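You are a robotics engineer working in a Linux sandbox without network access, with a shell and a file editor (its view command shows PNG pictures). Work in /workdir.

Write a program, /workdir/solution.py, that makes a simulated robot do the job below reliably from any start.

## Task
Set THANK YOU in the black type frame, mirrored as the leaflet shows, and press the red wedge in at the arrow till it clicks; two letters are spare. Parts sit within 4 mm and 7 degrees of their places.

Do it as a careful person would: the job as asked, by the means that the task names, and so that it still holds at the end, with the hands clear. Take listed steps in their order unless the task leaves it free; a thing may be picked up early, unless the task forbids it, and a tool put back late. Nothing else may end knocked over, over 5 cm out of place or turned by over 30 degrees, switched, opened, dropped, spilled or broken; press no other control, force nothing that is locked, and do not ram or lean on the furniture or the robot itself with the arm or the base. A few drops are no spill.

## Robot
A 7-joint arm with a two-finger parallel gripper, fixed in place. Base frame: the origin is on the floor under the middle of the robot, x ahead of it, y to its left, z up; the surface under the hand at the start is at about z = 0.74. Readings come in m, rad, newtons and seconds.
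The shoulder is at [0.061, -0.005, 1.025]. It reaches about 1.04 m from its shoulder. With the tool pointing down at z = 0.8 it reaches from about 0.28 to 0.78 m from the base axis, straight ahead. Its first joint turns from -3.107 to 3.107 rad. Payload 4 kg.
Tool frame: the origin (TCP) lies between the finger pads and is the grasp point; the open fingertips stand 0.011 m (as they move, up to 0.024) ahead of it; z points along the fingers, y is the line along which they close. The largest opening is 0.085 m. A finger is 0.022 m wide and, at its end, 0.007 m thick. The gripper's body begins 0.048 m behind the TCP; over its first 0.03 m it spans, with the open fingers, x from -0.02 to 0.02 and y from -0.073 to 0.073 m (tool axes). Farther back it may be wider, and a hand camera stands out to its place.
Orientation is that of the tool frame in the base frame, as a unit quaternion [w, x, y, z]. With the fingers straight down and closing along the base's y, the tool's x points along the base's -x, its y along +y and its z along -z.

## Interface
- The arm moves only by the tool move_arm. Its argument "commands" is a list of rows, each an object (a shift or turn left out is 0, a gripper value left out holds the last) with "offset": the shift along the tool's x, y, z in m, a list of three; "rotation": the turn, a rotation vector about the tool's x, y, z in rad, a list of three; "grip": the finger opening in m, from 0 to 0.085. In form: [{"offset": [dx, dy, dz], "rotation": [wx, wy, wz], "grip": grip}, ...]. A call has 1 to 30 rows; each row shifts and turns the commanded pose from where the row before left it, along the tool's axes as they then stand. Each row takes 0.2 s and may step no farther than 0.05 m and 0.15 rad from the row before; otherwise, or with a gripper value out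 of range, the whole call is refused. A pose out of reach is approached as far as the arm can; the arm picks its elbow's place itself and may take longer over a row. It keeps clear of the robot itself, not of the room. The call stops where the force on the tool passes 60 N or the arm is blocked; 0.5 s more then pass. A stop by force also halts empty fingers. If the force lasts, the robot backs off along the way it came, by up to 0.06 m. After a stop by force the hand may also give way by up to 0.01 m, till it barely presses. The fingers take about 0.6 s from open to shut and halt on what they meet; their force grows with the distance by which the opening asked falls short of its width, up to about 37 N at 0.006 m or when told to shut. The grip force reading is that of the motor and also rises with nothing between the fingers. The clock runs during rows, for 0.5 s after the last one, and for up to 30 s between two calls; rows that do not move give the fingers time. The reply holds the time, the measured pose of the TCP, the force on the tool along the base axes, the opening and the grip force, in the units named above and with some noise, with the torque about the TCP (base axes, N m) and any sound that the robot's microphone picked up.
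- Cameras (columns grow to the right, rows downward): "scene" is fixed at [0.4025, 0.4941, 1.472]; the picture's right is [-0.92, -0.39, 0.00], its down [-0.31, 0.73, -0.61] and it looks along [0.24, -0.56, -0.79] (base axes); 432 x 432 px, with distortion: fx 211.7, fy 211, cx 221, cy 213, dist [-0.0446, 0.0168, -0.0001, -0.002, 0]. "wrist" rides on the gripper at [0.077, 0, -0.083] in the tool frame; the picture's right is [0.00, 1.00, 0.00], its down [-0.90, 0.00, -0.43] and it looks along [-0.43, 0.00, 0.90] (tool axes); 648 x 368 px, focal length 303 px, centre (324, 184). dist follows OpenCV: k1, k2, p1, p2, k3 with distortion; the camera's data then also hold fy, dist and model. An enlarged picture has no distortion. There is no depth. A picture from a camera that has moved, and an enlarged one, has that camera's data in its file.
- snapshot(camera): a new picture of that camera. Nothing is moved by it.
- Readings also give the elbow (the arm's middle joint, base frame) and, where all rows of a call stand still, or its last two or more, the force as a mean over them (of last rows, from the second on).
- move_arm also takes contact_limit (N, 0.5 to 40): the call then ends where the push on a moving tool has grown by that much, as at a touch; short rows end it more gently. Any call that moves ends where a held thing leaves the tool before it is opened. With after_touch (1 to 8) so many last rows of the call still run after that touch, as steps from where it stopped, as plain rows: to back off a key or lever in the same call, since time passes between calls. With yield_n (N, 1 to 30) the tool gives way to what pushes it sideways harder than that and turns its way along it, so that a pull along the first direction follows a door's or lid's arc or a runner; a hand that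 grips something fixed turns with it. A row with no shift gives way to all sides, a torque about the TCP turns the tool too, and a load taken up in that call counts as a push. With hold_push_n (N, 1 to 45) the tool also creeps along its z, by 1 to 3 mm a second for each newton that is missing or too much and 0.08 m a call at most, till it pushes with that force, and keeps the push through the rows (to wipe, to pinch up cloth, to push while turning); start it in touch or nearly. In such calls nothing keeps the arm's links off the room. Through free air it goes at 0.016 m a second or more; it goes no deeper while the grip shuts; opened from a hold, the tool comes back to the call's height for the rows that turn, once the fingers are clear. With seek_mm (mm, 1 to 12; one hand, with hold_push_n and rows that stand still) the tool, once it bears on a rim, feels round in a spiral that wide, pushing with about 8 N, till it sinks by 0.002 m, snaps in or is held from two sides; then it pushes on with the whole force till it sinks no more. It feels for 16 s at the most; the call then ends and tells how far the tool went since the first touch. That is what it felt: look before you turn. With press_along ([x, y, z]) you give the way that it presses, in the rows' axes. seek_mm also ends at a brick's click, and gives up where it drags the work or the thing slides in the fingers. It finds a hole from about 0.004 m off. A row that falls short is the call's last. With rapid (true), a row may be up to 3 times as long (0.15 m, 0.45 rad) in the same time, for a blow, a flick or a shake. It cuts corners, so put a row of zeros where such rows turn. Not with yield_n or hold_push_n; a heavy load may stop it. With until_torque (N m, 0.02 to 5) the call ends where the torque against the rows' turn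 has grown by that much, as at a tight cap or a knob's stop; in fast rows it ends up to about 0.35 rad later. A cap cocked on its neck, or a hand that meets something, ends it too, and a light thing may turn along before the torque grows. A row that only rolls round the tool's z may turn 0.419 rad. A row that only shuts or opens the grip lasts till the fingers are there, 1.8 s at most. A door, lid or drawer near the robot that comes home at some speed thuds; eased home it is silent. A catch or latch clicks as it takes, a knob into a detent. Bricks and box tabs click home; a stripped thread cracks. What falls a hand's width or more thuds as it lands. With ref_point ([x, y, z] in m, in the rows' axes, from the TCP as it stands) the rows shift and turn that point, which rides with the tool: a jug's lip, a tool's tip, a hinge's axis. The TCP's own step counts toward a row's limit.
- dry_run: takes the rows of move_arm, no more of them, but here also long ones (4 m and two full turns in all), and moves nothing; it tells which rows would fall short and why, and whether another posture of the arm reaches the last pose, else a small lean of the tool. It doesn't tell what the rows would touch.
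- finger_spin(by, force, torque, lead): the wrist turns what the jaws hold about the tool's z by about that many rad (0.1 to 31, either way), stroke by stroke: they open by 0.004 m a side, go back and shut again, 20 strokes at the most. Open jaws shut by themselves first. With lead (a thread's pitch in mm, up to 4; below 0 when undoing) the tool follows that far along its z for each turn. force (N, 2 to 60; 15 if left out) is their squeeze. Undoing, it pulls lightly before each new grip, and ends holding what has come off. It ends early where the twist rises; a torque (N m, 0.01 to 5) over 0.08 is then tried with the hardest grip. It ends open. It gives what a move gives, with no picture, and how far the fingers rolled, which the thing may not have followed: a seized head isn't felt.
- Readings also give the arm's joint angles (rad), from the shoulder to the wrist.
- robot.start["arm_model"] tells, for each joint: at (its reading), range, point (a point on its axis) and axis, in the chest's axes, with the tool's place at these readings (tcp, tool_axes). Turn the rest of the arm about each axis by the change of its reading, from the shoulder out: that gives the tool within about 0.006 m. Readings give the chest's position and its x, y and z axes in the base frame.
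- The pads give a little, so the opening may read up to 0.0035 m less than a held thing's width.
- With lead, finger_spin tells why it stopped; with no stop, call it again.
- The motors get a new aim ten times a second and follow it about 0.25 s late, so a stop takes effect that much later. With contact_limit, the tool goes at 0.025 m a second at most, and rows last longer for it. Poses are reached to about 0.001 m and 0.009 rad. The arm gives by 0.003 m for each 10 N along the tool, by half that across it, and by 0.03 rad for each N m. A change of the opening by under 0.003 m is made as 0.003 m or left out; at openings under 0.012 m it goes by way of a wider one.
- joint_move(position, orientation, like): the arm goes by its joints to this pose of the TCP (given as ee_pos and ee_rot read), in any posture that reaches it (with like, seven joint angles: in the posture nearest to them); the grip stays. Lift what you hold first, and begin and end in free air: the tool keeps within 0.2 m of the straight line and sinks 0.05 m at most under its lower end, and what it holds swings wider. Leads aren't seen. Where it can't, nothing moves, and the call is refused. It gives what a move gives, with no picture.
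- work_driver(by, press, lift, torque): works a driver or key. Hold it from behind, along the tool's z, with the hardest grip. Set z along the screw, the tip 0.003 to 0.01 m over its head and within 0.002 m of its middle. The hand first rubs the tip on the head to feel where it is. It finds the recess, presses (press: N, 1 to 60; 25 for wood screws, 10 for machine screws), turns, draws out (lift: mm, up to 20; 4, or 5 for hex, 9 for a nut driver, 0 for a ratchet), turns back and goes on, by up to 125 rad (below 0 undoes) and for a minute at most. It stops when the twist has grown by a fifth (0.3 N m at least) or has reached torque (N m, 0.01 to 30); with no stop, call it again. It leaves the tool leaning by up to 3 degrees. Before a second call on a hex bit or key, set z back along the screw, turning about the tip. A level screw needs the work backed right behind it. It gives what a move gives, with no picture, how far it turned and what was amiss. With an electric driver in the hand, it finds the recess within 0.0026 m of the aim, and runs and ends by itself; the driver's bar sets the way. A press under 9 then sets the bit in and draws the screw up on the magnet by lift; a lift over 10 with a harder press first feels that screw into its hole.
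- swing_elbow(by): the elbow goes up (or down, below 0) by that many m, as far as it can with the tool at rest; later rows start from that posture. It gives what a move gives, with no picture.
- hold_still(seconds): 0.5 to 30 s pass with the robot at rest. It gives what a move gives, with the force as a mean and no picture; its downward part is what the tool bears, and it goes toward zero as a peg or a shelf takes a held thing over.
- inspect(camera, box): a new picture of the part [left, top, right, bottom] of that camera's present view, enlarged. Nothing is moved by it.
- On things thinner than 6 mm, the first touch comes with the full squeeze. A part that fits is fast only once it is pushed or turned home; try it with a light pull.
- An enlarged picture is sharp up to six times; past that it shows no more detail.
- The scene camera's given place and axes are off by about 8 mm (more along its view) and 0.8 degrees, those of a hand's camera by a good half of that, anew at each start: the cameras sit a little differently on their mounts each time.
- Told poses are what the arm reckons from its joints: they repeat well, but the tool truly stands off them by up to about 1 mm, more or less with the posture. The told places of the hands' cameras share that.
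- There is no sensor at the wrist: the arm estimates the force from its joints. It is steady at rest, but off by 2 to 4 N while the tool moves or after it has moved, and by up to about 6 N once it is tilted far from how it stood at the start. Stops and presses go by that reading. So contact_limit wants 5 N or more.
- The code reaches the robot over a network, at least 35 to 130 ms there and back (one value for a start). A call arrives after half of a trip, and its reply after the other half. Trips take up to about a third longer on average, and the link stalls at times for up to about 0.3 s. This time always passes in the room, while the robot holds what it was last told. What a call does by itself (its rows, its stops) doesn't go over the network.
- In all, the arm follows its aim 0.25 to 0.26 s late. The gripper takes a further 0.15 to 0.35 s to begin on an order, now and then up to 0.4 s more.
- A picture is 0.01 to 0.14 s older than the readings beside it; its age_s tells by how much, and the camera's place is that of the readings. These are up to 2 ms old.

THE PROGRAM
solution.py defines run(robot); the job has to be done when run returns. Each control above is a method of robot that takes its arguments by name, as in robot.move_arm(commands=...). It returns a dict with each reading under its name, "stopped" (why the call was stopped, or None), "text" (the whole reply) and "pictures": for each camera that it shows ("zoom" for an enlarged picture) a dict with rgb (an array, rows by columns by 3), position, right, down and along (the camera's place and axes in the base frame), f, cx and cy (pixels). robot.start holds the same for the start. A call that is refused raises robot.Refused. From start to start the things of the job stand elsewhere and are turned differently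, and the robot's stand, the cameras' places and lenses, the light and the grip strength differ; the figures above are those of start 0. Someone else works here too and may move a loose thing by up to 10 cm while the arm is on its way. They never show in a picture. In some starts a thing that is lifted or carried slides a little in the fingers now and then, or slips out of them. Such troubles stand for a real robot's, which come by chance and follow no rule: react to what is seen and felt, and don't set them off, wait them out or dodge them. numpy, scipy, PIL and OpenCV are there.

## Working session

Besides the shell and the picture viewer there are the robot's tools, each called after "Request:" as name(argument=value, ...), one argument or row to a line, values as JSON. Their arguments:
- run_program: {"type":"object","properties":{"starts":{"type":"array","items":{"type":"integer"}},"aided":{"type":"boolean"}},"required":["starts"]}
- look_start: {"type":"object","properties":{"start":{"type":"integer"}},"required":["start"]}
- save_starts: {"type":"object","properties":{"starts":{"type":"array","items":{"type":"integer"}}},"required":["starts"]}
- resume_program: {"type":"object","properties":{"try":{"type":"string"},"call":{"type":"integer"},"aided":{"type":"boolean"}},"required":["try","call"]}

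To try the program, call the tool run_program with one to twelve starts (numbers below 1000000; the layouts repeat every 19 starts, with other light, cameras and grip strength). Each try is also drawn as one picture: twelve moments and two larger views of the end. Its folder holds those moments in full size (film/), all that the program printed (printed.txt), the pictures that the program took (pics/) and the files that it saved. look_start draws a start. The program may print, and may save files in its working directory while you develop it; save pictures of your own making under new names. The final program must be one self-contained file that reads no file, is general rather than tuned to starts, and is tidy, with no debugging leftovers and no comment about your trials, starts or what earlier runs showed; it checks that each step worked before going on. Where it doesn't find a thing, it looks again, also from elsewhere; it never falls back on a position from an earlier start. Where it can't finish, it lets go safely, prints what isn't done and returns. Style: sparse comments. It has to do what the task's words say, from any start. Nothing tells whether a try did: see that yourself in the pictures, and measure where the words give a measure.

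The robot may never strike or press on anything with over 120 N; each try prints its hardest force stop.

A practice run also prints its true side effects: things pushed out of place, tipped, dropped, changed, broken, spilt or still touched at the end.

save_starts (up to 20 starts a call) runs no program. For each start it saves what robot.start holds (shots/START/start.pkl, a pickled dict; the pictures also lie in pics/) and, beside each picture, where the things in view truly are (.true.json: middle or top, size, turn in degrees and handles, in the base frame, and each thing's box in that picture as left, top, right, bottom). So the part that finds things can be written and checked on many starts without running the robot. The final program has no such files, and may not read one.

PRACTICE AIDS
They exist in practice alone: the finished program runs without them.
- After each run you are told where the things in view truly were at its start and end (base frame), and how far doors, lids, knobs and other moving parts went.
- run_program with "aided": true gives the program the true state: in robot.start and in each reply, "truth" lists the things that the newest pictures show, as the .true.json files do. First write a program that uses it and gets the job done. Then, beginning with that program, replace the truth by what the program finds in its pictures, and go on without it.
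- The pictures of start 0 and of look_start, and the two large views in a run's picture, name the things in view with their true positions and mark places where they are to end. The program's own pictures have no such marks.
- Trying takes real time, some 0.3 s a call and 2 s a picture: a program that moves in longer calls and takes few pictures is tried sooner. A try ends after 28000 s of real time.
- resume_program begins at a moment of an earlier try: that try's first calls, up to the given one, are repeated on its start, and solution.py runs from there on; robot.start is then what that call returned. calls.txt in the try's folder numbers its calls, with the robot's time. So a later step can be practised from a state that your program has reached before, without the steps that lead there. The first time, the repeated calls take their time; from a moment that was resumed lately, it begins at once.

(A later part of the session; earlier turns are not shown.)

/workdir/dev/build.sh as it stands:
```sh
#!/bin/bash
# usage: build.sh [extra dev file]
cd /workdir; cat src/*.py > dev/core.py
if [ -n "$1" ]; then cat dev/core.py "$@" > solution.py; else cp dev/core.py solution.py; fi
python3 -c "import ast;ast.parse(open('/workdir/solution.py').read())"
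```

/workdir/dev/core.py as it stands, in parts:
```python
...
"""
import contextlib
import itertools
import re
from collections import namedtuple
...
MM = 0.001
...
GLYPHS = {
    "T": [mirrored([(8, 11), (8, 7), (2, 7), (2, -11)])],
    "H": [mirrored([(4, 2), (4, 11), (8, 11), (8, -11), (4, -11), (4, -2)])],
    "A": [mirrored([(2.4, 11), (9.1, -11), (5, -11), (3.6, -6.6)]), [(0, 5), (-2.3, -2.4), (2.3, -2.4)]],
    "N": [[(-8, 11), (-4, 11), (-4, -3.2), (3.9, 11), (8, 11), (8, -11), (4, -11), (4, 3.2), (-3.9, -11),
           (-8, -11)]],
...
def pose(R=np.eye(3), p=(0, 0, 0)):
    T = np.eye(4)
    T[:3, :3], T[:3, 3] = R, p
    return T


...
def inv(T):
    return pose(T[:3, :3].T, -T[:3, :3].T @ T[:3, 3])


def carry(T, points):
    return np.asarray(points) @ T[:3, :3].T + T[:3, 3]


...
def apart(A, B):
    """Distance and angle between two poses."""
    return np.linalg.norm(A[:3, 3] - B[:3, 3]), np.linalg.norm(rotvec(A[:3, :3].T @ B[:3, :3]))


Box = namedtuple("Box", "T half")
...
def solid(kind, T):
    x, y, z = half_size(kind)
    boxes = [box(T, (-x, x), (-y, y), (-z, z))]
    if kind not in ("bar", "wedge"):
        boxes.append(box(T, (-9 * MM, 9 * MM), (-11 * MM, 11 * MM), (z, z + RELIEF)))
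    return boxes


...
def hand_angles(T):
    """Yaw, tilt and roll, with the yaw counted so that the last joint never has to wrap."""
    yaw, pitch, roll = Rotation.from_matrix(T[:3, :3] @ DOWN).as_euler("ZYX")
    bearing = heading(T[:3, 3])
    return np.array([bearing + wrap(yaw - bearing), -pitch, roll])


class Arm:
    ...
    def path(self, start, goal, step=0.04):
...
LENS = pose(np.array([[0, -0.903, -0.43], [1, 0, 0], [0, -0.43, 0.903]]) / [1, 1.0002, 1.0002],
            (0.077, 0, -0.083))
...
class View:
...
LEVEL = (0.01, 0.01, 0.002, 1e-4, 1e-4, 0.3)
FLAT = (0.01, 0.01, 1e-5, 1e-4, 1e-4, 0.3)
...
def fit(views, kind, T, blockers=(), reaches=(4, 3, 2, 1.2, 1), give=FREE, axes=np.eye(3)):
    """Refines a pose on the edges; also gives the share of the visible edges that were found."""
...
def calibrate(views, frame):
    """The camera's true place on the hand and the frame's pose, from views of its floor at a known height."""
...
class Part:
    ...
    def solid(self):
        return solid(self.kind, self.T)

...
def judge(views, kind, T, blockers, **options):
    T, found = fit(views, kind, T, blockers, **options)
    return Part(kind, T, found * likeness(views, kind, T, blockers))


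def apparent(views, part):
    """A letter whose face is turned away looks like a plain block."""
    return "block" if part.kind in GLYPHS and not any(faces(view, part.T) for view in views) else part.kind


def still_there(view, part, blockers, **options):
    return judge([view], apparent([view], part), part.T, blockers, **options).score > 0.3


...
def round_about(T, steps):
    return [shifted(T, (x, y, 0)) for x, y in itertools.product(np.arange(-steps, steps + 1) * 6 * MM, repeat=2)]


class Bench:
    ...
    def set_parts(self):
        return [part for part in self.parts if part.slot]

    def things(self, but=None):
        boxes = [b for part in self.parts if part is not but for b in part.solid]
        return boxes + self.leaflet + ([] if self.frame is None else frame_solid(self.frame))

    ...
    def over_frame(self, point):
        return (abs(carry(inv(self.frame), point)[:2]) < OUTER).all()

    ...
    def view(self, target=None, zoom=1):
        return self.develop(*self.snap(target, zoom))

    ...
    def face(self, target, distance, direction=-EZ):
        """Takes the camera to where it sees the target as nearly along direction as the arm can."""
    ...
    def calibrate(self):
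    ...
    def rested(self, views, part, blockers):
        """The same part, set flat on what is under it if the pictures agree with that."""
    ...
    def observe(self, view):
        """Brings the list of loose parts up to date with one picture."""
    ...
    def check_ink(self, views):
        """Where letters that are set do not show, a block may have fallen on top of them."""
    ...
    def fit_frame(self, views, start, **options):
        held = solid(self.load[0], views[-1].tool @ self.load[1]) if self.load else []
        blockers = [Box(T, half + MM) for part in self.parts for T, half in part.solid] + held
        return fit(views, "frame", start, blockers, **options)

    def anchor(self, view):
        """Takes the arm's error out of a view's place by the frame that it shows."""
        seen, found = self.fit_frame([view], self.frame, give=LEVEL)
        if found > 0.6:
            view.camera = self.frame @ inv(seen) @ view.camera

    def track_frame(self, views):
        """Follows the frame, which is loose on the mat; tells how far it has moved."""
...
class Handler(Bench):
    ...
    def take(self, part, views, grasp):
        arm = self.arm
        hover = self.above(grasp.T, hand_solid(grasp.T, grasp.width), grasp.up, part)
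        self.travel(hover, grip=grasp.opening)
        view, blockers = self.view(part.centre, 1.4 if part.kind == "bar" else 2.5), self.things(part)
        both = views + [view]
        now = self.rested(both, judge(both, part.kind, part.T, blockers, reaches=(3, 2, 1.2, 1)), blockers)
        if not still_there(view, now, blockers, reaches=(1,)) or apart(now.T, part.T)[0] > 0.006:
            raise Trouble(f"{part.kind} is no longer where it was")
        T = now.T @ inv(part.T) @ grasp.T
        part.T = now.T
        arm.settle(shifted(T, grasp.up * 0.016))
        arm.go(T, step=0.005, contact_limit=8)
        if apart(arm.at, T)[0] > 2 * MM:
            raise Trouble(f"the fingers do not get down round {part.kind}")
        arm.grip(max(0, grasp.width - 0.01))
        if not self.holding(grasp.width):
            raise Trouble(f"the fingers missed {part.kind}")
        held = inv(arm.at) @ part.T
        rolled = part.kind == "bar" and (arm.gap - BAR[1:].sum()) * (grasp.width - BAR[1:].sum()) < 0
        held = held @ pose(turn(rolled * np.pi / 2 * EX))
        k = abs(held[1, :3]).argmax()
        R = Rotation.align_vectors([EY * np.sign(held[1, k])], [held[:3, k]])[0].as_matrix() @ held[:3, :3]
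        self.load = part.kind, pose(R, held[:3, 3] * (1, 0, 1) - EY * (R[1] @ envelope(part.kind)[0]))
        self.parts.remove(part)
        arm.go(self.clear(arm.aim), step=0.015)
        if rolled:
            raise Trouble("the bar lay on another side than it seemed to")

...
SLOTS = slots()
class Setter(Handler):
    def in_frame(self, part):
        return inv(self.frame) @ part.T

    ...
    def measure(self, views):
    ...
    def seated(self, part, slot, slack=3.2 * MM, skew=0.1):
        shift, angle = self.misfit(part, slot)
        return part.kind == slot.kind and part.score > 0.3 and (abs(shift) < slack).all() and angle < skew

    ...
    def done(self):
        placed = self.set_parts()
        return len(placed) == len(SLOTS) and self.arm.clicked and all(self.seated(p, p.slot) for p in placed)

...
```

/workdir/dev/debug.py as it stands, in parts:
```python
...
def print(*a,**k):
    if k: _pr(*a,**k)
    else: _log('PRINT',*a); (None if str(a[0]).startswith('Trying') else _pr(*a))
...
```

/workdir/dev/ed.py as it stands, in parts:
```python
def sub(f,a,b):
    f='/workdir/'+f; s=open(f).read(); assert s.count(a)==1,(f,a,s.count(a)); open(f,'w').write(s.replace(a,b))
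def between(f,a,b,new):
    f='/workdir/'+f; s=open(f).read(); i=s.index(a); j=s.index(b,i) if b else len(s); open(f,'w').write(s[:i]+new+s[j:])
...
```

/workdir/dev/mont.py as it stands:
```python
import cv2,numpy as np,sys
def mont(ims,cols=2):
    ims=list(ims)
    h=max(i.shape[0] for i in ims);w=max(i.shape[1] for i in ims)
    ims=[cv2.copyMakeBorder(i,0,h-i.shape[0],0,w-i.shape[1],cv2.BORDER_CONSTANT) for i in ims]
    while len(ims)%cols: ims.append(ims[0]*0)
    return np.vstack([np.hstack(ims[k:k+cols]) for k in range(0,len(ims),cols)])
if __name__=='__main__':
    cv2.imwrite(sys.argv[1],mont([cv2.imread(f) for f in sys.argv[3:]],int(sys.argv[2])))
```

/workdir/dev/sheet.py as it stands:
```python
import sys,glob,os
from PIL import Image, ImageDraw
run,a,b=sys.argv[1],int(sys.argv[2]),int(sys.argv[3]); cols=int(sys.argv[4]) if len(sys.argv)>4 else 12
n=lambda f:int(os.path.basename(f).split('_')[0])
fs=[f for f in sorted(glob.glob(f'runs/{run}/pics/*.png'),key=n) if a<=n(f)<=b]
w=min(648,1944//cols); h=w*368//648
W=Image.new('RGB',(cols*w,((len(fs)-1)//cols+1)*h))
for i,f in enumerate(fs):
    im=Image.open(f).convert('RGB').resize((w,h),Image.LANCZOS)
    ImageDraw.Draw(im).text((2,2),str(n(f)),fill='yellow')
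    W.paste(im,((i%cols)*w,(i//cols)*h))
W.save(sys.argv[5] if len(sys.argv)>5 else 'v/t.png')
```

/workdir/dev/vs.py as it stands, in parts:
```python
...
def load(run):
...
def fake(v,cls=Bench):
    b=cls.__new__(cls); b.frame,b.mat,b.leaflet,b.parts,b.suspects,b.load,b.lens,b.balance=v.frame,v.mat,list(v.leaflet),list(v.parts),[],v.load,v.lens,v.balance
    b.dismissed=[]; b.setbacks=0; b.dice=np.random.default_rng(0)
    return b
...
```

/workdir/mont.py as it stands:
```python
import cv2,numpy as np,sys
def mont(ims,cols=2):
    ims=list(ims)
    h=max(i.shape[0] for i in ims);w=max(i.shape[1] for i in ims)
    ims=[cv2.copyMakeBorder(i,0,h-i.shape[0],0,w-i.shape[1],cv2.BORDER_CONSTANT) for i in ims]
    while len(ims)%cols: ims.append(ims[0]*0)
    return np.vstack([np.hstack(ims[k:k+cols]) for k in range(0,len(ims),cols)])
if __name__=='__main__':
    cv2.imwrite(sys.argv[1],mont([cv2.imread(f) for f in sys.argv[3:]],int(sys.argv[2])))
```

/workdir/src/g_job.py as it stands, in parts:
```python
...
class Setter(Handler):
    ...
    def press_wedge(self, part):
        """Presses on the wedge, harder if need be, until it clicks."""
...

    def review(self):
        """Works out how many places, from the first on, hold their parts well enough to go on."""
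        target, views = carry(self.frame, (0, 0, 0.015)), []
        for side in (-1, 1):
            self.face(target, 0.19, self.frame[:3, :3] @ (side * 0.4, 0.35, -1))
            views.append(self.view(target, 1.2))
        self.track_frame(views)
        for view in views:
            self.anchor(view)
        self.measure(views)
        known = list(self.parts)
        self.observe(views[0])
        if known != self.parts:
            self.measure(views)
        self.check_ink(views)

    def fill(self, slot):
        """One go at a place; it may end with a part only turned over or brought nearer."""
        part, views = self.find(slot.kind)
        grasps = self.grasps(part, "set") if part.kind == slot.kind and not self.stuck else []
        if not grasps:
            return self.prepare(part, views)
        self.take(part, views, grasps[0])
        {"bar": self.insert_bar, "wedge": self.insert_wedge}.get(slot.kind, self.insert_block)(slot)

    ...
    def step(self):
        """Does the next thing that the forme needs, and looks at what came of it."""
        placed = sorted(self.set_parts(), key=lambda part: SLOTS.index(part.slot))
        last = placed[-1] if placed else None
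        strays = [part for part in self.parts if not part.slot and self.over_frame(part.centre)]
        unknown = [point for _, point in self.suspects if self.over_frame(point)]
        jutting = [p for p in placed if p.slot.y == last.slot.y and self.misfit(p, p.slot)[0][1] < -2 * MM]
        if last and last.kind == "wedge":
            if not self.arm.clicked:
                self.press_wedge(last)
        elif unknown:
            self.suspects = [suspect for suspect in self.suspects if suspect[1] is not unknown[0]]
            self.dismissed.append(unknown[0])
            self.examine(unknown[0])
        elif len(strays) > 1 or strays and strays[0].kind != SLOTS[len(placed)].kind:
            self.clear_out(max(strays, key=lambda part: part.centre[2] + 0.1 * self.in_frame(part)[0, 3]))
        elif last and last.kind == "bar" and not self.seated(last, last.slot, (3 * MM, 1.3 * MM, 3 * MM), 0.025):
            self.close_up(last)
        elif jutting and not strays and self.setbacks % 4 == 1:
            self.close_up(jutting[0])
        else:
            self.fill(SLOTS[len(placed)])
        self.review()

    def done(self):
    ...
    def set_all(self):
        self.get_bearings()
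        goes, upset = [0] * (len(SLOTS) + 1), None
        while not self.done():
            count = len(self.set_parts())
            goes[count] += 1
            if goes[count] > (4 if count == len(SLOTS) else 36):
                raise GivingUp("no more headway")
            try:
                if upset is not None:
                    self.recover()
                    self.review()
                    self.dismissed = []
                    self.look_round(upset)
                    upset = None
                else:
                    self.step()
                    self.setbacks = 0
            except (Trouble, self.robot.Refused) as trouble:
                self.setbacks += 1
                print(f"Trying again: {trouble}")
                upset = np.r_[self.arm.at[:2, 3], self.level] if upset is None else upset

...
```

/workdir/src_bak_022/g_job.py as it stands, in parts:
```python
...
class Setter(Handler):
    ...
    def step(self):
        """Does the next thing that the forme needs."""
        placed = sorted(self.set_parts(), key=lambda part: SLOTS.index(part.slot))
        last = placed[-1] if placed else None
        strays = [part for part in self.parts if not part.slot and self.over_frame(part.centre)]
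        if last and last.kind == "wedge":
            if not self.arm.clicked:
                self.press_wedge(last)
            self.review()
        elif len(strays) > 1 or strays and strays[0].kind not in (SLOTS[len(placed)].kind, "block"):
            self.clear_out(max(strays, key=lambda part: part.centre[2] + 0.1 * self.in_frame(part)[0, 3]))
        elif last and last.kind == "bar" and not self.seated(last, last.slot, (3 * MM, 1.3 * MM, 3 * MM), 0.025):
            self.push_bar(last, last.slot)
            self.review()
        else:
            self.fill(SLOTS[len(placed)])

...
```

View /workdir/v/t.png

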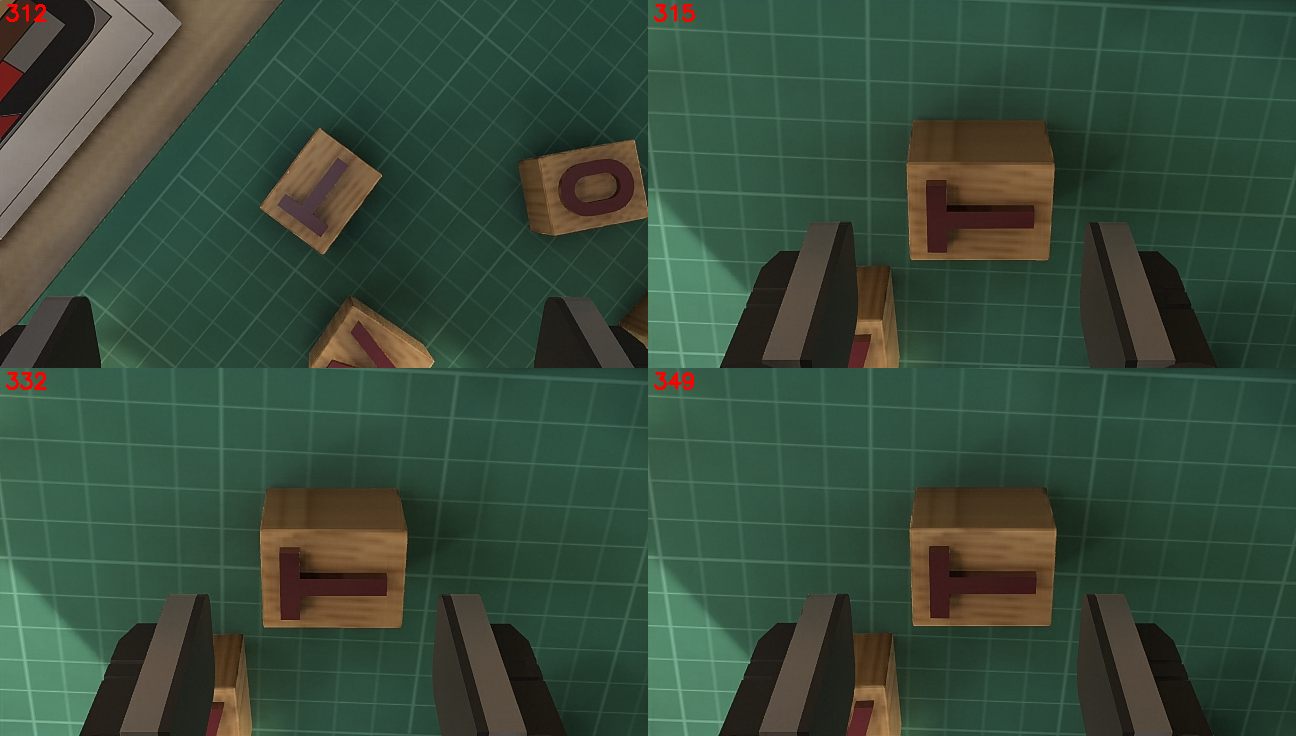

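```bash
cd /workdir/dev && cat > t_T.py <<'E'
from vs import *
V=load('043_start207')
for a,b in ((312,315),(329,332),(346,349)):
    v0,v=V[a],V[b]; B=fake(v); part=min(B.parts,key=lambda p:(p.kind!='T')); bl=B.things(part)
    both=[v0,v]
    j=judge(both,'T',part.T,bl,reaches=(3,2,1.2,1)); now=B.rested(both,j,bl)
    one=judge([v],'T',part.T,bl,reaches=(3,2,1.2,1),give=FLAT)
    print(part.centre*1000,'joint',j.centre*1000,round(j.score,2),'rested',now.centre*1000,round(now.score,2),'still',judge([v],'T',now.T,bl,reaches=(1,)).score,'alone',one.centre*1000,one.score, np.degrees(hand_angles(v0.tool)),np.degrees(hand_angles(v.tool)))
E
python3 t_T.py
cat > t_207.py <<'E'
from vs import *
from PIL import Image
V=load('043_start207'); ref=V[min(V,key=lambda k:abs(k-640))]
def pic(n):
    j=json.load(open(f'/workdir/runs/042_start207/pics/{n}_zoom.json')); j['rgb']=np.array(Image.open(f'/workdir/runs/042_start207/pics/{n}_zoom.png').convert('RGB'))
    told=pose(Rotation.from_matrix(np.array([j[k] for k in ('right','down','along')]).T).as_matrix(),j['position'])@inv(LENS)
    v=View(j,told,ref.lens,0.085,ref.balance); v.n=n; return v
last=V[max(k for k in V if k<=649)]
for ns in ((592,597),(625,628),(743,745),(855,857),(969,972)):
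    views=[pic(n) for n in ns]
    B=fake(ref,Setter); B.parts=[Part(p.kind,p.T) for p in ref.parts]
    for p in B.parts:
        if B.over_frame(p.centre): p.score=1
    for s in SLOTS:
        f=[p for p in B.parts if B.seated(p,s,np.array((3,24,3) if s.kind=='bar' else (11,6,3))*MM,.2)]
        if f: f[0].slot=s
    B.track_frame(views)
    for v in views: B.anchor(v)
    allp=[p for p in B.parts if B.over_frame(p.centre)]
    B.measure(views)
    print(ns,' | '.join(f"{p.kind[:2]}{'' if p.slot else '!'} {B.in_frame(p)[:3,3]*1000} {p.score:.2f}" for p in allp[-4:]))
    k=list(B.parts); B.observe(views[0]); print('   after observe',[p.kind for p in B.parts if p not in k],[p.kind for p in k if p not in B.parts])
    B.check_ink(views); print('   suspects',B.suspects)
E
python3 t_207.py
```

```text
[ 726.71 -209.53  759.82] joint [ 726.65 -209.72  762.28] 0.48 rested [ 725.2  -209.59  759.82] 0.29 still 0.25890602067430896 alone [ 725.24 -211.68  759.82] 0.7728878856128141 [-50.47  25.84  -0.1 ] [ 2.92 -0.12 -0.11]
[ 726.5  -209.52  759.82] joint [ 726.53 -209.79  761.53] 0.52 rested [ 726.19 -209.55  759.82] 0.27 still 0.2933759605209492 alone [ 725.55 -211.42  759.82] 0.7754483147950552 [-50.17  25.75  -0.28] [ 3.11 -0.07 -0.28]
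[ 726.42 -209.41  759.82] joint [ 726.5  -209.48  761.39] 0.52 rested [ 726.3  -209.43  759.82] 0.33 still 0.29000071556671153 alone [ 725.62 -211.52  759.82] 0.7648883405957745 [-50.13  26.06   0.01] [ 2.83  0.16 -0.14]
(592, 597) O [-0.95 -7.22 10.74] 0.63 | Y [22.96 -7.25 10.71] 0.64 | he [47.06 -7.64 10.78] 0.70 | ba! [  0.94 -36.07   8.02] 0.04
   after observe [] []
   suspects [(np.float64(0.5438902766644154), array([ 0.79, -0.11,  0.75])), (np.float64(0.5465020331334327), array([0.79, 0.01, 0.75])), (np.float64(0.5785436778552546), array([ 0.79, -0.06,  0.75])), (1, array([0.5 , 0.09, 0.76]))]
(625, 628) O [-0.58 -6.76  9.8 ] 0.70 | Y [23.51 -6.83  9.73] 0.68 | he [47.72 -7.27  9.86] 0.73 | ba [ -0.18 -41.17   8.02] 0.93
   after observe [] []
   suspects []
(743, 745) O [-0.94 -6.89  8.95] 0.56 | Y [23.5  -7.26  9.42] 0.61 | he [48.   -7.8   9.93] 0.61 | ba [ -0.19 -41.31   8.02] 0.41
   after observe [] []
   suspects [(np.float64(0.5714700548824335), array([ 0.79, -0.07,  0.75])), (np.float64(0.5747422454523543), array([ 0.79, -0.11,  0.75]))]
(855, 857) O [-0.98 -7.13  9.37] 0.57 | Y [23.34 -7.36  9.84] 0.59 | he [47.98 -7.47 10.45] 0.53 | ba [  0.02 -44.34   8.02] 0.50
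   after observe [] []
   suspects [(np.float64(0.556116584689788), array([ 0.79, -0.06,  0.75])), (np.float64(0.5781432248349752), array([ 0.79, -0.11,  0.75]))]
(969, 972) O [-0.59 -7.27  9.99] 0.72 | Y [23.63 -7.36  9.95] 0.68 | he [47.92 -7.63 10.11] 0.74 | ba [ -0.16 -42.34   8.02] 0.93
   after observe [] []
   suspects []
```

```bash
cd /workdir && for n in 615 625 628 630 633 657 659 661 664 747 860; do echo $n $(cat runs/042_start207/pics/${n}_*.json); done; sed -n '570,600p' runs/042_start207/calls.txt | tr '\n' ';'
```

```text
615 {"position": [0.5748, -0.1125, 0.9066], "right": [-1.0, 0.0018, -0.0031], "down": [0.0003, 0.9034, 0.4288], "along": [0.0035, 0.4288, -0.9034], "f": 302.7, "cx": 324.0, "cy": 184.0, "age_s": 0.044}
625 {"position": [0.5746, -0.0983, 0.9332], "right": [-0.8355, 0.5495, -0.0027], "down": [0.4962, 0.7566, 0.4259], "along": [0.2361, 0.3545, -0.9047], "f": 363.2, "cx": 322.2, "cy": 183.2, "age_s": 0.025}
628 {"position": [0.5729, 0.0311, 0.933], "right": [-0.8177, -0.5757, 0.0025], "down": [-0.5184, 0.7345, -0.4379], "along": [0.2502, -0.3593, -0.899], "f": 363.2, "cx": 322.9, "cy": 182.6, "age_s": 0.042}
630 {"position": [0.6093, -0.0796, 0.9656], "right": [-0.8574, -0.5147, -0.0017], "down": [-0.5147, 0.8574, -0.0071], "along": [0.0051, -0.0053, -1.0], "f": 665.9, "cx": 320.4, "cy": 180.4, "age_s": 0.025}
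633 {"position": [0.61, -0.1708, 0.8867], "right": [-1.0, -0.0011, 0.001], "down": [-0.0004, 0.8291, 0.5591], "along": [-0.0015, 0.5591, -0.8291], "f": 756.8, "cx": 322.3, "cy": 146.0, "age_s": 0.028}
657 {"position": [0.5747, -0.0324, 0.9635], "right": [-0.8164, -0.5775, 0.0009], "down": [-0.5775, 0.8164, -0.0066], "along": [0.0032, -0.0059, -1.0], "f": 454.0, "cx": 327.1, "cy": 183.0, "age_s": 0.042}
659 {"position": [0.5412, 0.0687, 0.9207], "right": [-0.9507, -0.3104, -0.0062], "down": [-0.2514, 0.7812, -0.5715], "along": [0.1822, -0.5417, -0.8206], "f": 454.0, "cx": 325.6, "cy": 180.9, "age_s": 0.034}
661 {"position": [0.5447, -0.1367, 0.9202], "right": [-0.9612, 0.2758, -0.0034], "down": [0.226, 0.7945, 0.5637], "along": [0.1581, 0.541, -0.826], "f": 454.1, "cx": 325.2, "cy": 181.8, "age_s": 0.05}
664 {"position": [0.5769, -0.2043, 0.8153], "right": [-0.9999, -0.0107, -0.0051], "down": [-0.0074, 0.2247, 0.9744], "along": [-0.0092, 0.9743, -0.2248], "f": 423.7, "cx": 328.0, "cy": 210.9, "age_s": 0.049}
747 {"position": [0.6104, -0.0806, 0.9653], "right": [-0.8559, -0.5171, -0.0024], "down": [-0.517, 0.8559, -0.0051], "along": [0.0048, -0.0032, -1.0], "f": 666.1, "cx": 321.2, "cy": 180.9, "age_s": 0.034}
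860 {"position": [0.6109, -0.0796, 0.9655], "right": [-0.8573, -0.5148, 0.0029], "down": [-0.5148, 0.8572, -0.0086], "along": [0.0019, -0.0089, -1.0], "f": 665.9, "cx": 322.2, "cy": 181.3, "age_s": 0.055}
570 1146.7 s move_arm;571 1147.9 s move_arm;572 1149.8 s move_arm;573 1149.9 s inspect;574 1153.8 s move_arm;575 1156.6 s swing_elbow;576 1156.8 s inspect;577 1168.3 s move_arm;578 1168.4 s inspect;579 1172.8 s move_arm;580 1174.4 s swing_elbow;581 1174.5 s inspect;582 1175.4 s move_arm;583 1176.2 s move_arm;584 1177.7 s move_arm;585 1179.7 s move_arm;586 1180.9 s move_arm;587 1185.6 s move_arm;588 1187.4 s swing_elbow;589 1187.5 s inspect;590 1188.3 s move_arm;591 1189.1 s move_arm;592 1190.0 s move_arm;593 1192.0 s move_arm;594 1194.0 s move_arm;595 1195.3 s move_arm;596 1198.0 s move_arm;597 1201.4 s swing_elbow;598 1201.5 s inspect;599 1208.4 s move_arm;600 1209.5 s move_arm;
```

```bash
cd /workdir/dev && sed -i 's/for p in allp\[-4:\]/for p in allp/; s/{B.in_frame(p)\[:3,3\]\*1000}/z{B.in_frame(p)[2,3]*1000:.1f}/' t_207.py && sed -i '/after observe/d;/check_ink/d' t_207.py && python3 t_207.py; grep -m1 calibrate ../runs/043_start207/log.txt; sed -n '/^def calibrate/,/^# ---/p' core.py | head -3; ls ../runs/042_start207/pics | head -24 | tr '\n' ' '
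```

```text
(592, 597) K z10.5 0.66 | N z10.5 0.65 | A z10.5 0.68 | H z10.5 0.70 | T z10.4 0.69 | ba z8.0 0.85 | he z10.4 0.68 | U z10.7 0.67 | O z10.7 0.63 | Y z10.7 0.64 | he z10.8 0.70 | ba! z8.0 0.04
(625, 628) K z9.9 0.71 | N z9.6 0.65 | A z9.5 0.70 | H z9.4 0.71 | T z9.4 0.69 | ba z8.0 0.89 | he z10.0 0.74 | U z9.8 0.73 | O z9.8 0.70 | Y z9.7 0.68 | he z9.9 0.73 | ba z8.0 0.93
(743, 745) K z8.2 0.64 | N z8.4 0.58 | A z8.5 0.67 | H z8.8 0.70 | T z9.2 0.67 | ba z8.0 0.66 | he z8.7 0.56 | U z8.7 0.53 | O z8.9 0.56 | Y z9.4 0.61 | he z9.9 0.61 | ba z8.0 0.41
(855, 857) K z8.6 0.66 | N z8.8 0.62 | A z9.1 0.69 | H z9.4 0.71 | T z10.0 0.70 | ba z8.0 0.73 | he z8.9 0.59 | U z9.0 0.57 | O z9.4 0.57 | Y z9.8 0.59 | he z10.5 0.53 | ba z8.0 0.50
(969, 972) K z10.0 0.71 | N z9.8 0.66 | A z9.8 0.70 | H z9.7 0.72 | T z9.7 0.72 | ba z8.0 0.88 | he z10.1 0.75 | U z10.0 0.72 | O z10.0 0.72 | Y z9.9 0.68 | he z10.1 0.74 | ba z8.0 0.93
[20] calibrate frame [616.17 -34.34 754.82] yaw -89.94 lens [ 4.88 -0.54 -8.43] bal [0.98 1.   1.05] (3.9s)
def calibrate(views, frame):
    """The camera's true place on the hand and the frame's pose, from views of its floor at a known height."""
    lens = LENS
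000_scene.json 000_scene.png 000_wrist.json 000_wrist.png 002_wrist.json 002_wrist.png 011_wrist.json 011_wrist.png 013_wrist.json 013_wrist.png 016_wrist.json 016_wrist.png 018_wrist.json 018_wrist.png 022_wrist.json 022_wrist.png 024_wrist.json 024_wrist.png 027_wrist.json 027_wrist.png 029_wrist.json 029_wrist.png 032_wrist.json 032_wrist.png 
```

```bash
cd /workdir/dev && cat > t_207.py <<'E'
from vs import *
from PIL import Image
V=load('043_start207'); ref=V[min(V,key=lambda k:abs(k-640))]
def pic(n,lens,gap=0.085):
    f=glob.glob(f'/workdir/runs/042_start207/pics/{n:03d}_*.json')[0]
    j=json.load(open(f)); j['rgb']=np.array(Image.open(f[:-4]+'png').convert('RGB'))
    told=pose(Rotation.from_matrix(np.array([j[k] for k in ('right','down','along')]).T).as_matrix(),j['position'])@inv(LENS)
    v=View(j,told,lens,gap,ref.balance); v.n=n; return v
cv=[pic(n,LENS) for n in (11,13,16,18,22,24)]
def state(z):
    g=ref.frame.copy(); g[2,3]=z
    lens,frame,_=min((calibrate(cv,T) for T in round_about(g,1)),key=lambda r:r[2])
    B=fake(ref,Setter); ch=frame@inv(ref.frame); B.frame=frame; B.lens=lens
    B.parts=[Part(p.kind,ch@p.T,1) for p in ref.parts]
    for s in SLOTS:
        f=[p for p in B.parts if B.seated(p,s,np.array((3,24,3) if s.kind=='bar' else (11,6,3))*MM,.2)]
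        if f: f[0].slot=s
    return B
if __name__=='__main__':
  for z in (.754,.755,.756):
    B0=state(z); print('z',z,(B0.lens-LENS)[:3,3]*1000,B0.frame[:3,3]*1000)
    for ns in ((625,628),(743,745),(855,857),(969,972)):
        import copy; B=copy.deepcopy(B0)
        views=[pic(n,B.lens) for n in ns]
        d=B.track_frame(views); s=''
        for v in views:
            seen,found=B.fit_frame([v],B.frame,give=LEVEL); s+=f' {(seen-B.frame)[:3,3]*1000} f{found:.2f}'
            B.anchor(v)
        allp=[p for p in B.parts if B.over_frame(p.centre)]
        B.measure(views)
        print(ns,f'{d*1000:.1f}',s,' '.join(f"{p.kind[:2]}{'' if p.slot else '!'}{B.in_frame(p)[2,3]*1000:.1f}/{p.score:.2f}" for p in allp))
E
python3 t_207.py
```

```text
z 0.754 [ 5.35  0.13 -6.4 ] [616.86 -33.69 754.  ]
(625, 628) 0.5  [ 3.32  4.23 -5.51] f0.82 [ 0.15  0.28 -2.27] f0.81 K10.1/0.47 N8.7/0.50 A7.9/0.53 H7.2/0.48 T9.5/0.31 ba8.0/0.74 he10.3/0.45 U9.2/0.44 O8.6/0.40 Y8.9/0.38 he9.7/0.40 ba8.0/0.54
(743, 745) 1.0  [0.04 0.05 0.11] f0.69 [ 2.57 -4.77 -7.87] f0.78 K11.2/0.23 N!7.0/0.54 A!7.5/0.58 H!8.3/0.64 T!9.1/0.67 ba!8.0/0.48 he!9.2/0.44 U!7.2/0.44 O!8.5/0.41 Y!8.9/0.48 he!9.9/0.54 ba!8.0/0.53
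(855, 857) 0.9  [ 0.05 -0.4   0.4 ] f0.76 [ 0.96 -2.51 -4.74] f0.73 K8.9/0.66 N9.0/0.61 A9.3/0.67 H9.6/0.71 T10.1/0.71 ba8.0/0.74 he9.7/0.60 U9.1/0.56 O9.5/0.56 Y10.0/0.57 he10.9/0.51 ba8.0/0.52
(969, 972) 0.7  [ 2.15  2.6  -3.21] f0.83 [ 2.13 -2.58 -5.63] f0.80 K7.7/0.58 N7.5/0.51 A7.4/0.56 H7.3/0.55 T7.7/0.62 ba8.0/0.76 he8.1/0.58 U7.9/0.49 O8.0/0.50 Y7.5/0.60 he8.4/0.59 ba8.0/0.70
z 0.755 [ 5.21  0.   -7.68] [616.93 -33.8  755.  ]
(625, 628) 1.1  [ 3.33  3.34 -5.31] f0.85 [ 3.23 -3.52 -7.31] f0.80 K11.3/0.23 N!5.9/0.46 A!5.9/0.46 H!6.3/0.46 T!9.4/0.33 ba!8.0/0.57 he!7.2/0.55 U!6.6/0.43 O!6.7/0.52 Y!6.4/0.50 he!7.2/0.53 ba!8.0/0.59
(743, 745) 0.9  [-0.18 -0.25  0.44] f0.74 [ 0.5  -1.97 -5.44] f0.67 K8.6/0.67 N8.8/0.60 A9.1/0.69 H9.5/0.70 T10.1/0.69 ba8.0/0.64 he8.5/0.61 U8.7/0.55 O9.1/0.54 Y9.6/0.51 he10.3/0.50 ba8.0/0.53
(855, 857) 0.8  [-0.12 -0.34  0.43] f0.76 [ 0.56 -1.92 -5.02] f0.76 K8.6/0.66 N8.8/0.61 A9.1/0.68 H9.5/0.71 T10.1/0.70 ba8.0/0.67 he8.7/0.59 U8.9/0.56 O9.3/0.55 Y9.8/0.54 he10.3/0.48 ba8.0/0.52
(969, 972) 0.7  [ 2.21  2.59 -3.19] f0.85 [ 1.9  -1.91 -5.76] f0.81 K7.6/0.58 N7.4/0.52 A7.3/0.56 H7.3/0.55 T7.7/0.62 ba8.0/0.79 he8.1/0.59 U7.9/0.49 O7.9/0.49 Y7.5/0.59 he8.4/0.60 ba8.0/0.70
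z 0.756 [ 5.04  0.02 -8.85] [616.91 -33.81 756.  ]
(625, 628) 1.4  [ 0.32 -0.57 -0.79] f0.71 [ 2.98 -3.4  -7.76] f0.81 K11.4/0.24 N!7.1/0.56 A!7.7/0.58 H!8.5/0.63 T!9.4/0.64 ba!8.0/0.51 he!9.2/0.46 U!7.2/0.45 O!8.6/0.41 Y!8.9/0.48 he!10.0/0.54 ba!8.0/0.52
(743, 745) 1.1  [-0.01 -0.14  0.06] f0.69 [ 2.38 -4.54 -9.33] f0.78 K10.3/0.24 N10.2/0.22 A!6.7/0.54 H!7.9/0.58 T!8.8/0.64 ba!8.0/0.61 he!10.4/0.36 U11.4/0.24 O!8.6/0.36 Y!8.6/0.46 he!9.9/0.50 ba!8.0/0.53
(855, 857) 0.9  [-0.24 -0.44  0.48] f0.79 [ 2.68 -4.79 -9.5 ] f0.73 K10.4/0.25 N10.4/0.23 A!7.1/0.59 H!8.5/0.61 T!9.7/0.65 ba!8.0/0.58 he!10.4/0.35 U11.3/0.23 O!7.7/0.38 Y!8.9/0.41 he!9.9/0.42 ba!8.0/0.55
(969, 972) 1.2  [ 2.19  2.04 -3.15] f0.86 [ 1.45 -1.81 -6.03] f0.82 K7.6/0.58 N7.4/0.52 A7.3/0.56 H7.3/0.55 T7.8/0.62 ba8.0/0.77 he8.0/0.60 U7.8/0.50 O7.9/0.49 Y7.4/0.59 he8.4/0.60 ba8.0/0.70
```

```bash
cd /workdir/dev && nproc && ls -d ../runs/*/views.pkl | wc -l && ls -d ../runs/0{3,4}*/views.pkl | sed 's/.*runs.//;s/.views.pkl//' | tr '\n' ' ' && cat > t_anchor.py <<'E'
from vs import *
import copy,re,multiprocessing as mp
def ff(B,views,start,grow,**o):
    bl=[Box(T,half+grow*MM) for p in B.parts for T,half in p.solid]
    return fit(views,'frame',start,bl,**o)
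OPT={'cur':(1,(4,3,2,1.2,1),LEVEL),'short':(1,(2,1.2,1),LEVEL),'flat':(1,(4,3,2,1.2,1),FLAT),'g3':(3,(4,3,2,1.2,1),LEVEL),'g3s':(3,(2.5,2,1.2,1),LEVEL),'g5':(5,(4,3,2,1.2,1),LEVEL),'g4flat':(4,(4,3,2,1.2,1),FLAT)}
def trial(B0,views0):
    out={}
    for name,(grow,reaches,give) in OPT.items():
        B=copy.deepcopy(B0); views=[copy.copy(v) for v in views0]
        fr,found=ff(B,views,B.frame,grow,give=FLAT)
        ch=fr@inv(B.frame); moved=apart(fr,B.frame)[0]
        for p in B.parts:
            if p.slot: p.T=ch@p.T
        B.frame=fr; sh=[];fs=[]
        for v in views:
            seen,f=ff(B,[v],B.frame,grow,give=give,reaches=reaches); sh.append(apart(seen,B.frame)[0]); fs.append(f)
            if f>.6: v.camera=B.frame@inv(seen)@v.camera
        ps=[p for p in B.parts if p.slot and p.kind in GLYPHS]
        js=[judge(views,p.kind,p.T,B.things(p),reaches=(3,2,1.2,1),give=LEVEL) for p in ps]
        out[name]=(found,moved*1000,max(sh)*1000,min(fs),np.mean([j.score for j in js]),np.median([abs(B.in_frame(j)[2,3]*1000-10) for j in js]))
    return out
def slotted(B):
    for p in B.parts: p.score=1
    for s in SLOTS:
        f=[p for p in B.parts if B.seated(p,s,np.array((3,24,3) if s.kind=='bar' else (4,3,9) if s.kind=='wedge' else (11,6,3))*MM,.2)]
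        if not f: break
        f[0].slot=s
    return B
def one(run):
    res=[]
    if run=='042':
        import t_207
        for z in (.754,.755,.756):
            B=t_207.state(z)
            for ns in ((625,628),(743,745),(855,857),(969,972)): res.append((run,ns[1],12,trial(B,[t_207.pic(n,B.lens) for n in ns])))
        return res
    V=load(run); ks=sorted(V); last={}
    for l in open(f'../runs/{run}/log.txt'):
        m=re.match(r'\[(\d+)\] review',l)
        if m and 'STRAY' not in l:
            n=int(m[1]); pair=[k for k in ks if k<=n][-2:]
            if all(abs(V[k].f/V[ks[0]].f-1.2)<.03 for k in pair):
                B=slotted(fake(V[pair[1]],Setter)); c=len(B.set_parts())
                if c in (2,5,8,11,12,13): last[c]=(B,pair)
    for c,(B,pair) in last.items(): res.append((run,pair[1],c,trial(B,[V[k] for k in pair])))
    return res
if __name__=='__main__':
    runs=['042']+[d.split('/')[-2] for d in sorted(glob.glob('../runs/04[13]*/views.pkl')+glob.glob('../runs/03[0-6]*/views.pkl'))]
    with mp.Pool(int(sys.argv[1])) as P: R=[r for rs in P.map(one,runs,1) for r in rs]
    pickle.dump(R,open('anchor.pkl','wb'))
    for label,sel in (('042',[r for r in R if r[0]=='042']),('<=8',[r for r in R if r[0]!='042' and r[2]<=8]),('>8',[r for r in R if r[0]!='042' and r[2]>8])):
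        print(label,len(sel),'found(min,mean) moved(max) shift(mean,max) minf(min,mean) score(min,mean) dz(mean,max)')
        for name in OPT:
            a=np.array([r[3][name] for r in sel])
            print(f'  {name:7s} {a[:,0].min():.2f} {a[:,0].mean():.2f} | {a[:,1].max():.1f} | {a[:,2].mean():.1f} {a[:,2].max():.1f} | {a[:,3].min():.2f} {a[:,3].mean():.2f} | {a[:,4].min():.2f} {a[:,4].mean():.3f} | {a[:,5].mean():.2f} {a[:,5].max():.1f}')
E
OMP_NUM_THREADS=1 OPENBLAS_NUM_THREADS=1 timeout 560 python3 t_anchor.py $(nproc)
```

```text
2
102
030_start100 030_start101 030_start102 030_start103 030_start104 030_start105 030_start106 030_start107 030_start108 030_start109 030_start110 030_start111 031_start100 032_start100 033_start100 034_start100 035_start100 036_start40 036_start43 036_start45 036_start46 036_start50 036_start52 036_start54 036_start56 037_start50 038_start46 039_start40 040_start40 041_start57 041_start58 041_start60 041_start61 041_start63 041_start66 041_start67 041_start68 041_start70 041_start72 041_start74 041_start78 043_start200 043_start204 043_start206 043_start207 042 12 found(min,mean) moved(max) shift(mean,max) minf(min,mean) score(min,mean) dz(mean,max)
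  cur     0.34 0.50 | 1.6 | 7.7 11.0 | 0.67 0.75 | 0.37 0.506 | 1.60 2.8
  short   0.34 0.50 | 1.6 | 3.1 4.5 | 0.66 0.73 | 0.56 0.664 | 0.36 1.3
  flat    0.34 0.50 | 1.6 | 2.6 3.8 | 0.37 0.47 | 0.42 0.526 | 1.28 1.7
  g3      0.44 0.53 | 1.1 | 2.8 3.6 | 0.72 0.82 | 0.63 0.671 | 0.47 0.6
  g3s     0.44 0.53 | 1.1 | 2.8 3.6 | 0.72 0.82 | 0.63 0.671 | 0.46 0.6
  g5      0.44 0.50 | 1.1 | 2.8 3.1 | 0.71 0.85 | 0.57 0.627 | 1.22 1.9
  g4flat  0.47 0.50 | 1.1 | 2.9 3.8 | 0.37 0.46 | 0.42 0.533 | 1.43 2.6
<=8 107 found(min,mean) moved(max) shift(mean,max) minf(min,mean) score(min,mean) dz(mean,max)
  cur     0.33 0.79 | 1.3 | 0.6 3.2 | 0.83 0.93 | 0.58 0.667 | 0.26 0.7
  short   0.33 0.79 | 1.3 | 0.6 3.2 | 0.83 0.93 | 0.58 0.667 | 0.27 0.7
  flat    0.33 0.79 | 1.3 | 0.5 3.6 | 0.50 0.87 | 0.41 0.660 | 0.29 1.7
  g3      0.33 0.80 | 0.8 | 0.6 3.2 | 0.84 0.94 | 0.58 0.667 | 0.28 0.7
  g3s     0.33 0.80 | 0.8 | 0.6 3.2 | 0.81 0.94 | 0.58 0.667 | 0.28 0.7
  g5      0.31 0.79 | 1.5 | 0.6 3.3 | 0.83 0.94 | 0.58 0.667 | 0.29 0.8
  g4flat  0.33 0.80 | 0.8 | 0.5 3.3 | 0.51 0.88 | 0.41 0.659 | 0.32 1.8
>8 97 found(min,mean) moved(max) shift(mean,max) minf(min,mean) score(min,mean) dz(mean,max)
  cur     0.41 0.77 | 1.2 | 0.9 4.5 | 0.78 0.90 | 0.53 0.675 | 0.24 1.2
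  short   0.41 0.77 | 1.2 | 0.8 3.2 | 0.78 0.90 | 0.60 0.677 | 0.23 0.6
  flat    0.41 0.77 | 1.2 | 0.5 3.4 | 0.48 0.82 | 0.42 0.667 | 0.33 2.7
  g3      0.38 0.82 | 1.3 | 0.7 3.2 | 0.81 0.94 | 0.61 0.679 | 0.25 0.7
  g3s     0.38 0.82 | 1.3 | 0.7 3.2 | 0.81 0.94 | 0.61 0.679 | 0.25 0.7
  g5      0.46 0.83 | 1.6 | 0.8 3.5 | 0.78 0.94 | 0.61 0.680 | 0.26 0.7
  g4flat  0.41 0.83 | 1.4 | 0.5 4.2 | 0.48 0.89 | 0.42 0.669 | 0.41 2.3
```

```bash
cd /workdir && cat runs/*/log.txt | grep -o "heard:[^']*" | sed 's/[0-9.]\+/N/g' | cut -c1-70 | sort | uniq -c | sort -rn | head; for f in runs/0[34]*/log.txt; do grep -c "heard:.*\(snap\|click\)" $f; done | sort | uniq -c; cat dev/ed.py; grep -n "clicked" src/*.py; cat dev/resume.py | head -40
```

```text
     75 heard: snap
      1 heard: thud
      7 0
     38 1
def sub(f,a,b):
    f='/workdir/'+f; s=open(f).read(); assert s.count(a)==1,(f,a,s.count(a)); open(f,'w').write(s.replace(a,b))
def between(f,a,b,new):
    f='/workdir/'+f; s=open(f).read(); i=s.index(a); j=s.index(b,i) if b else len(s); open(f,'w').write(s[:i]+new+s[j:])
A,B,C,D,E,F,G=['src/'+n+'.py' for n in 'a_geometry b_arm c_edges d_recognise e_bench f_handling g_job'.split()]
src/b_arm.py:25:        self.clicked = False
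src/b_arm.py:34:        self.clicked |= re.search(r"heard:.*(snap|click)", reply["text"]) is not None
src/g_job.py:97:        self.arm.clicked = False
src/g_job.py:132:            if arm.clicked or arm.reply["stopped"]:
src/g_job.py:212:            if not self.arm.clicked:
src/g_job.py:230:        return len(placed) == len(SLOTS) and self.arm.clicked and all(self.seated(p, p.slot) for p in placed)
src/g_job.py:270:        if not self.arm.clicked:
src/g_job.py:271:            print("The wedge has not clicked in.")
src/g_job.py:278:        print("THANK YOU is set and the wedge has clicked in.")


# ---- dev only: take the bearings from an earlier run
def _bearings(self):
    run_,n_=open('/workdir/dev/resume.txt').read().split()
    V=_pk.load(open(f'/workdir/runs/{run_}/views.pkl','rb'))
    n,rgb,f,c,tool,lens,gap,bal,frame,mat,leaf,parts,ld=[v for v in V if v[0]<=int(n_)][-1]
    self.lens,self.balance,self.frame,self.mat,self.leaflet=lens,bal,frame,mat,[Box(*b) for b in leaf]
    self.parts=[Part(k,T,.7) for k,T,s in parts]
    self.robot.start['pictures']=self.robot.snapshot(camera='wrist')['pictures']
    self.review()
Setter.get_bearings=_bearings
```

```bash
cd /workdir && python3 - <<'E'
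import sys; sys.path.insert(0,'dev')
from ed import *
sub(A,"import contextlib\n","import contextlib\nimport copy\n")
sub(E,'''        held = solid(self.load[0], views[-1].tool @ self.load[1]) if self.load else []
        blockers = [Box(T, half + MM) for part in self.parts for T, half in part.solid] + held
''','''        """Fits the frame by those edges that lie well away from the much stronger ones of the type."""
        held = solid(self.load[0], views[-1].tool @ self.load[1]) if self.load else []
        blockers = [Box(T, half + 3 * MM) for part in self.parts for T, half in part.solid] + held
''')
sub(E,'''        seen, found = self.fit_frame([view], self.frame, give=LEVEL)
''','''        seen, found = self.fit_frame([view], self.frame, reaches=(3, 2, 1.2, 1), give=LEVEL)
''')
sub(F,'''        if not still_there(view, now, blockers, reaches=(1,)) or apart(now.T, part.T)[0] > 0.006:
''','''        agreed = still_there(view, now, blockers, reaches=(1,))
        if not agreed:
            now = judge([view], apparent([view], part), part.T, blockers, give=FLAT)
        if not (agreed or now.score > 0.55) or apart(now.T, part.T)[0] > 0.006:
''')
sub(G,"        self.arm.clicked = False\n","")
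between(G,"    def review(self):","        self.track_frame(views)\n        for view in views:",'''    def look_over(self, aside, ahead):
        """Measures what is in the frame from its left and from its right."""
        target, views = carry(self.frame, (0, 0, 0.015)), []
        for side in (-1, 1):
            self.face(target, 0.19, self.frame[:3, :3] @ (side * aside, ahead, -1))
            views.append(self.view(target, 1.2))
''')
sub(G,'''        self.check_ink(views)
''','''        self.check_ink(views)

    def review(self):
        """Works out how many places hold their parts, and looks from elsewhere before it gives one up."""
        count, before = len(self.set_parts()), copy.deepcopy((self.frame, self.parts))
        self.look_over(0.4, 0.35)
        if len(self.set_parts()) < count:
            self.frame, self.parts = before
            self.look_over(0.45, 0.05)
''')
sub(G,'''        """Does the next thing that the forme needs, and looks at what came of it."""''','''        """Does the next thing that the forme needs."""''')
sub(G,'''            if not self.arm.clicked:
                self.press_wedge(last)
''','''            self.press_wedge(last)
''')
sub(G,'''            self.fill(SLOTS[len(placed)])
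        self.review()
''','''            self.fill(SLOTS[len(placed)])
''')
sub(G,'''            count = len(self.set_parts())
''','''            count = len(SLOTS) if self.arm.clicked else len(self.set_parts())
''')
sub(G,'''                    self.step()
''','''                    if not self.arm.clicked:        # a locked forme is only looked at
                        self.step()
                    self.review()
''')
E
cat dev/stress.py | head -60; sed -n '/def look_over/,/def fill/p;/def step/,/def report/p' src/g_job.py
```

```text
# ---- dev only: practise recovery by opening the fingers on the way
_rng=np.random.default_rng(); _drops=[0]; _tr=Bench.travel
def _travel(self,goal,grip=None):
    if self.load and _drops[0]<7 and _rng.random()<0.22 and not _S.get('rec'):
        arm=self.arm; path=arm.path(arm.aim,goal,0.01); t=_rng.choice([_rng.random(),1-0.5*_rng.random()**2])
        _tr(self,path[min(len(path)-1,int(t*len(path)))]); _drops[0]+=1
        g=arm.gap; _log('DROP',self.load[0],carry(inv(self.frame),arm.at[:3,3])*1000)
        arm.grip(g+0.012); arm.grip(max(0,g-0.01))
        raise Trouble('practice drop')
    _tr(self,goal,grip)
Bench.travel=_travel
_rc=Handler.recover
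def _recover(self):
    _S['rec']=1
    try: _rc(self)
    finally: _S['rec']=0
Handler.recover=_recover
    def look_over(self, aside, ahead):
        """Measures what is in the frame from its left and from its right."""
        target, views = carry(self.frame, (0, 0, 0.015)), []
        for side in (-1, 1):
            self.face(target, 0.19, self.frame[:3, :3] @ (side * aside, ahead, -1))
            views.append(self.view(target, 1.2))
        self.track_frame(views)
        for view in views:
            self.anchor(view)
        self.measure(views)
        known = list(self.parts)
        self.observe(views[0])
        if known != self.parts:
            self.measure(views)
        self.check_ink(views)

    def review(self):
        """Works out how many places hold their parts, and looks from elsewhere before it gives one up."""
        count, before = len(self.set_parts()), copy.deepcopy((self.frame, self.parts))
        self.look_over(0.4, 0.35)
        if len(self.set_parts()) < count:
            self.frame, self.parts = before
            self.look_over(0.45, 0.05)

    def fill(self, slot):
    def step(self):
        """Does the next thing that the forme needs."""
        placed = sorted(self.set_parts(), key=lambda part: SLOTS.index(part.slot))
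        last = placed[-1] if placed else None
        strays = [part for part in self.parts if not part.slot and self.over_frame(part.centre)]
        unknown = [point for _, point in self.suspects if self.over_frame(point)]
        jutting = [p for p in placed if p.slot.y == last.slot.y and self.misfit(p, p.slot)[0][1] < -2 * MM]
        if last and last.kind == "wedge":
            self.press_wedge(last)
        elif unknown:
            self.suspects = [suspect for suspect in self.suspects if suspect[1] is not unknown[0]]
            self.dismissed.append(unknown[0])
            self.examine(unknown[0])
        elif len(strays) > 1 or strays and strays[0].kind != SLOTS[len(placed)].kind:
            self.clear_out(max(strays, key=lambda part: part.centre[2] + 0.1 * self.in_frame(part)[0, 3]))
        elif last and last.kind == "bar" and not self.seated(last, last.slot, (3 * MM, 1.3 * MM, 3 * MM), 0.025):
            self.close_up(last)
        elif jutting and not strays and self.setbacks % 4 == 1:
            self.close_up(jutting[0])
        else:
            self.fill(SLOTS[len(placed)])

    def done(self):
        placed = self.set_parts()
        return len(placed) == len(SLOTS) and self.arm.clicked and all(self.seated(p, p.slot) for p in placed)

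    def get_bearings(self):
        for attempt in range(3):
            try:
                self.calibrate()
                return self.survey(0)
            except Trouble as trouble:
                if attempt == 2:
                    raise GivingUp(str(trouble))
                self.recover()

    def set_all(self):
        self.get_bearings()
        goes, upset = [0] * (len(SLOTS) + 1), None
        while not self.done():
            count = len(SLOTS) if self.arm.clicked else len(self.set_parts())
            goes[count] += 1
            if goes[count] > (4 if count == len(SLOTS) else 36):
                raise GivingUp("no more headway")
            try:
                if upset is not None:
                    self.recover()
                    self.review()
                    self.dismissed = []
                    self.look_round(upset)
                    upset = None
                else:
                    if not self.arm.clicked:        # a locked forme is only looked at
                        self.step()
                    self.review()
                    self.setbacks = 0
            except (Trouble, self.robot.Refused) as trouble:
                self.setbacks += 1
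                print(f"Trying again: {trouble}")
                upset = np.r_[self.arm.at[:2, 3], self.level] if upset is None else upset

    def report(self):
```

```bash
cd /workdir && python3 - <<'E'
import sys; sys.path.insert(0,'dev')
from ed import *
sub(G,"        while not self.done():\n","        while upset is not None or not self.done():\n")
E
dev/build.sh dev/debug.py; python3 dev/sheet.py 042_start206 380 1100 11 v/a.png; python3 dev/sheet.py 042_start200 290 1100 12 v/b.png
```

```text
(no output)
```

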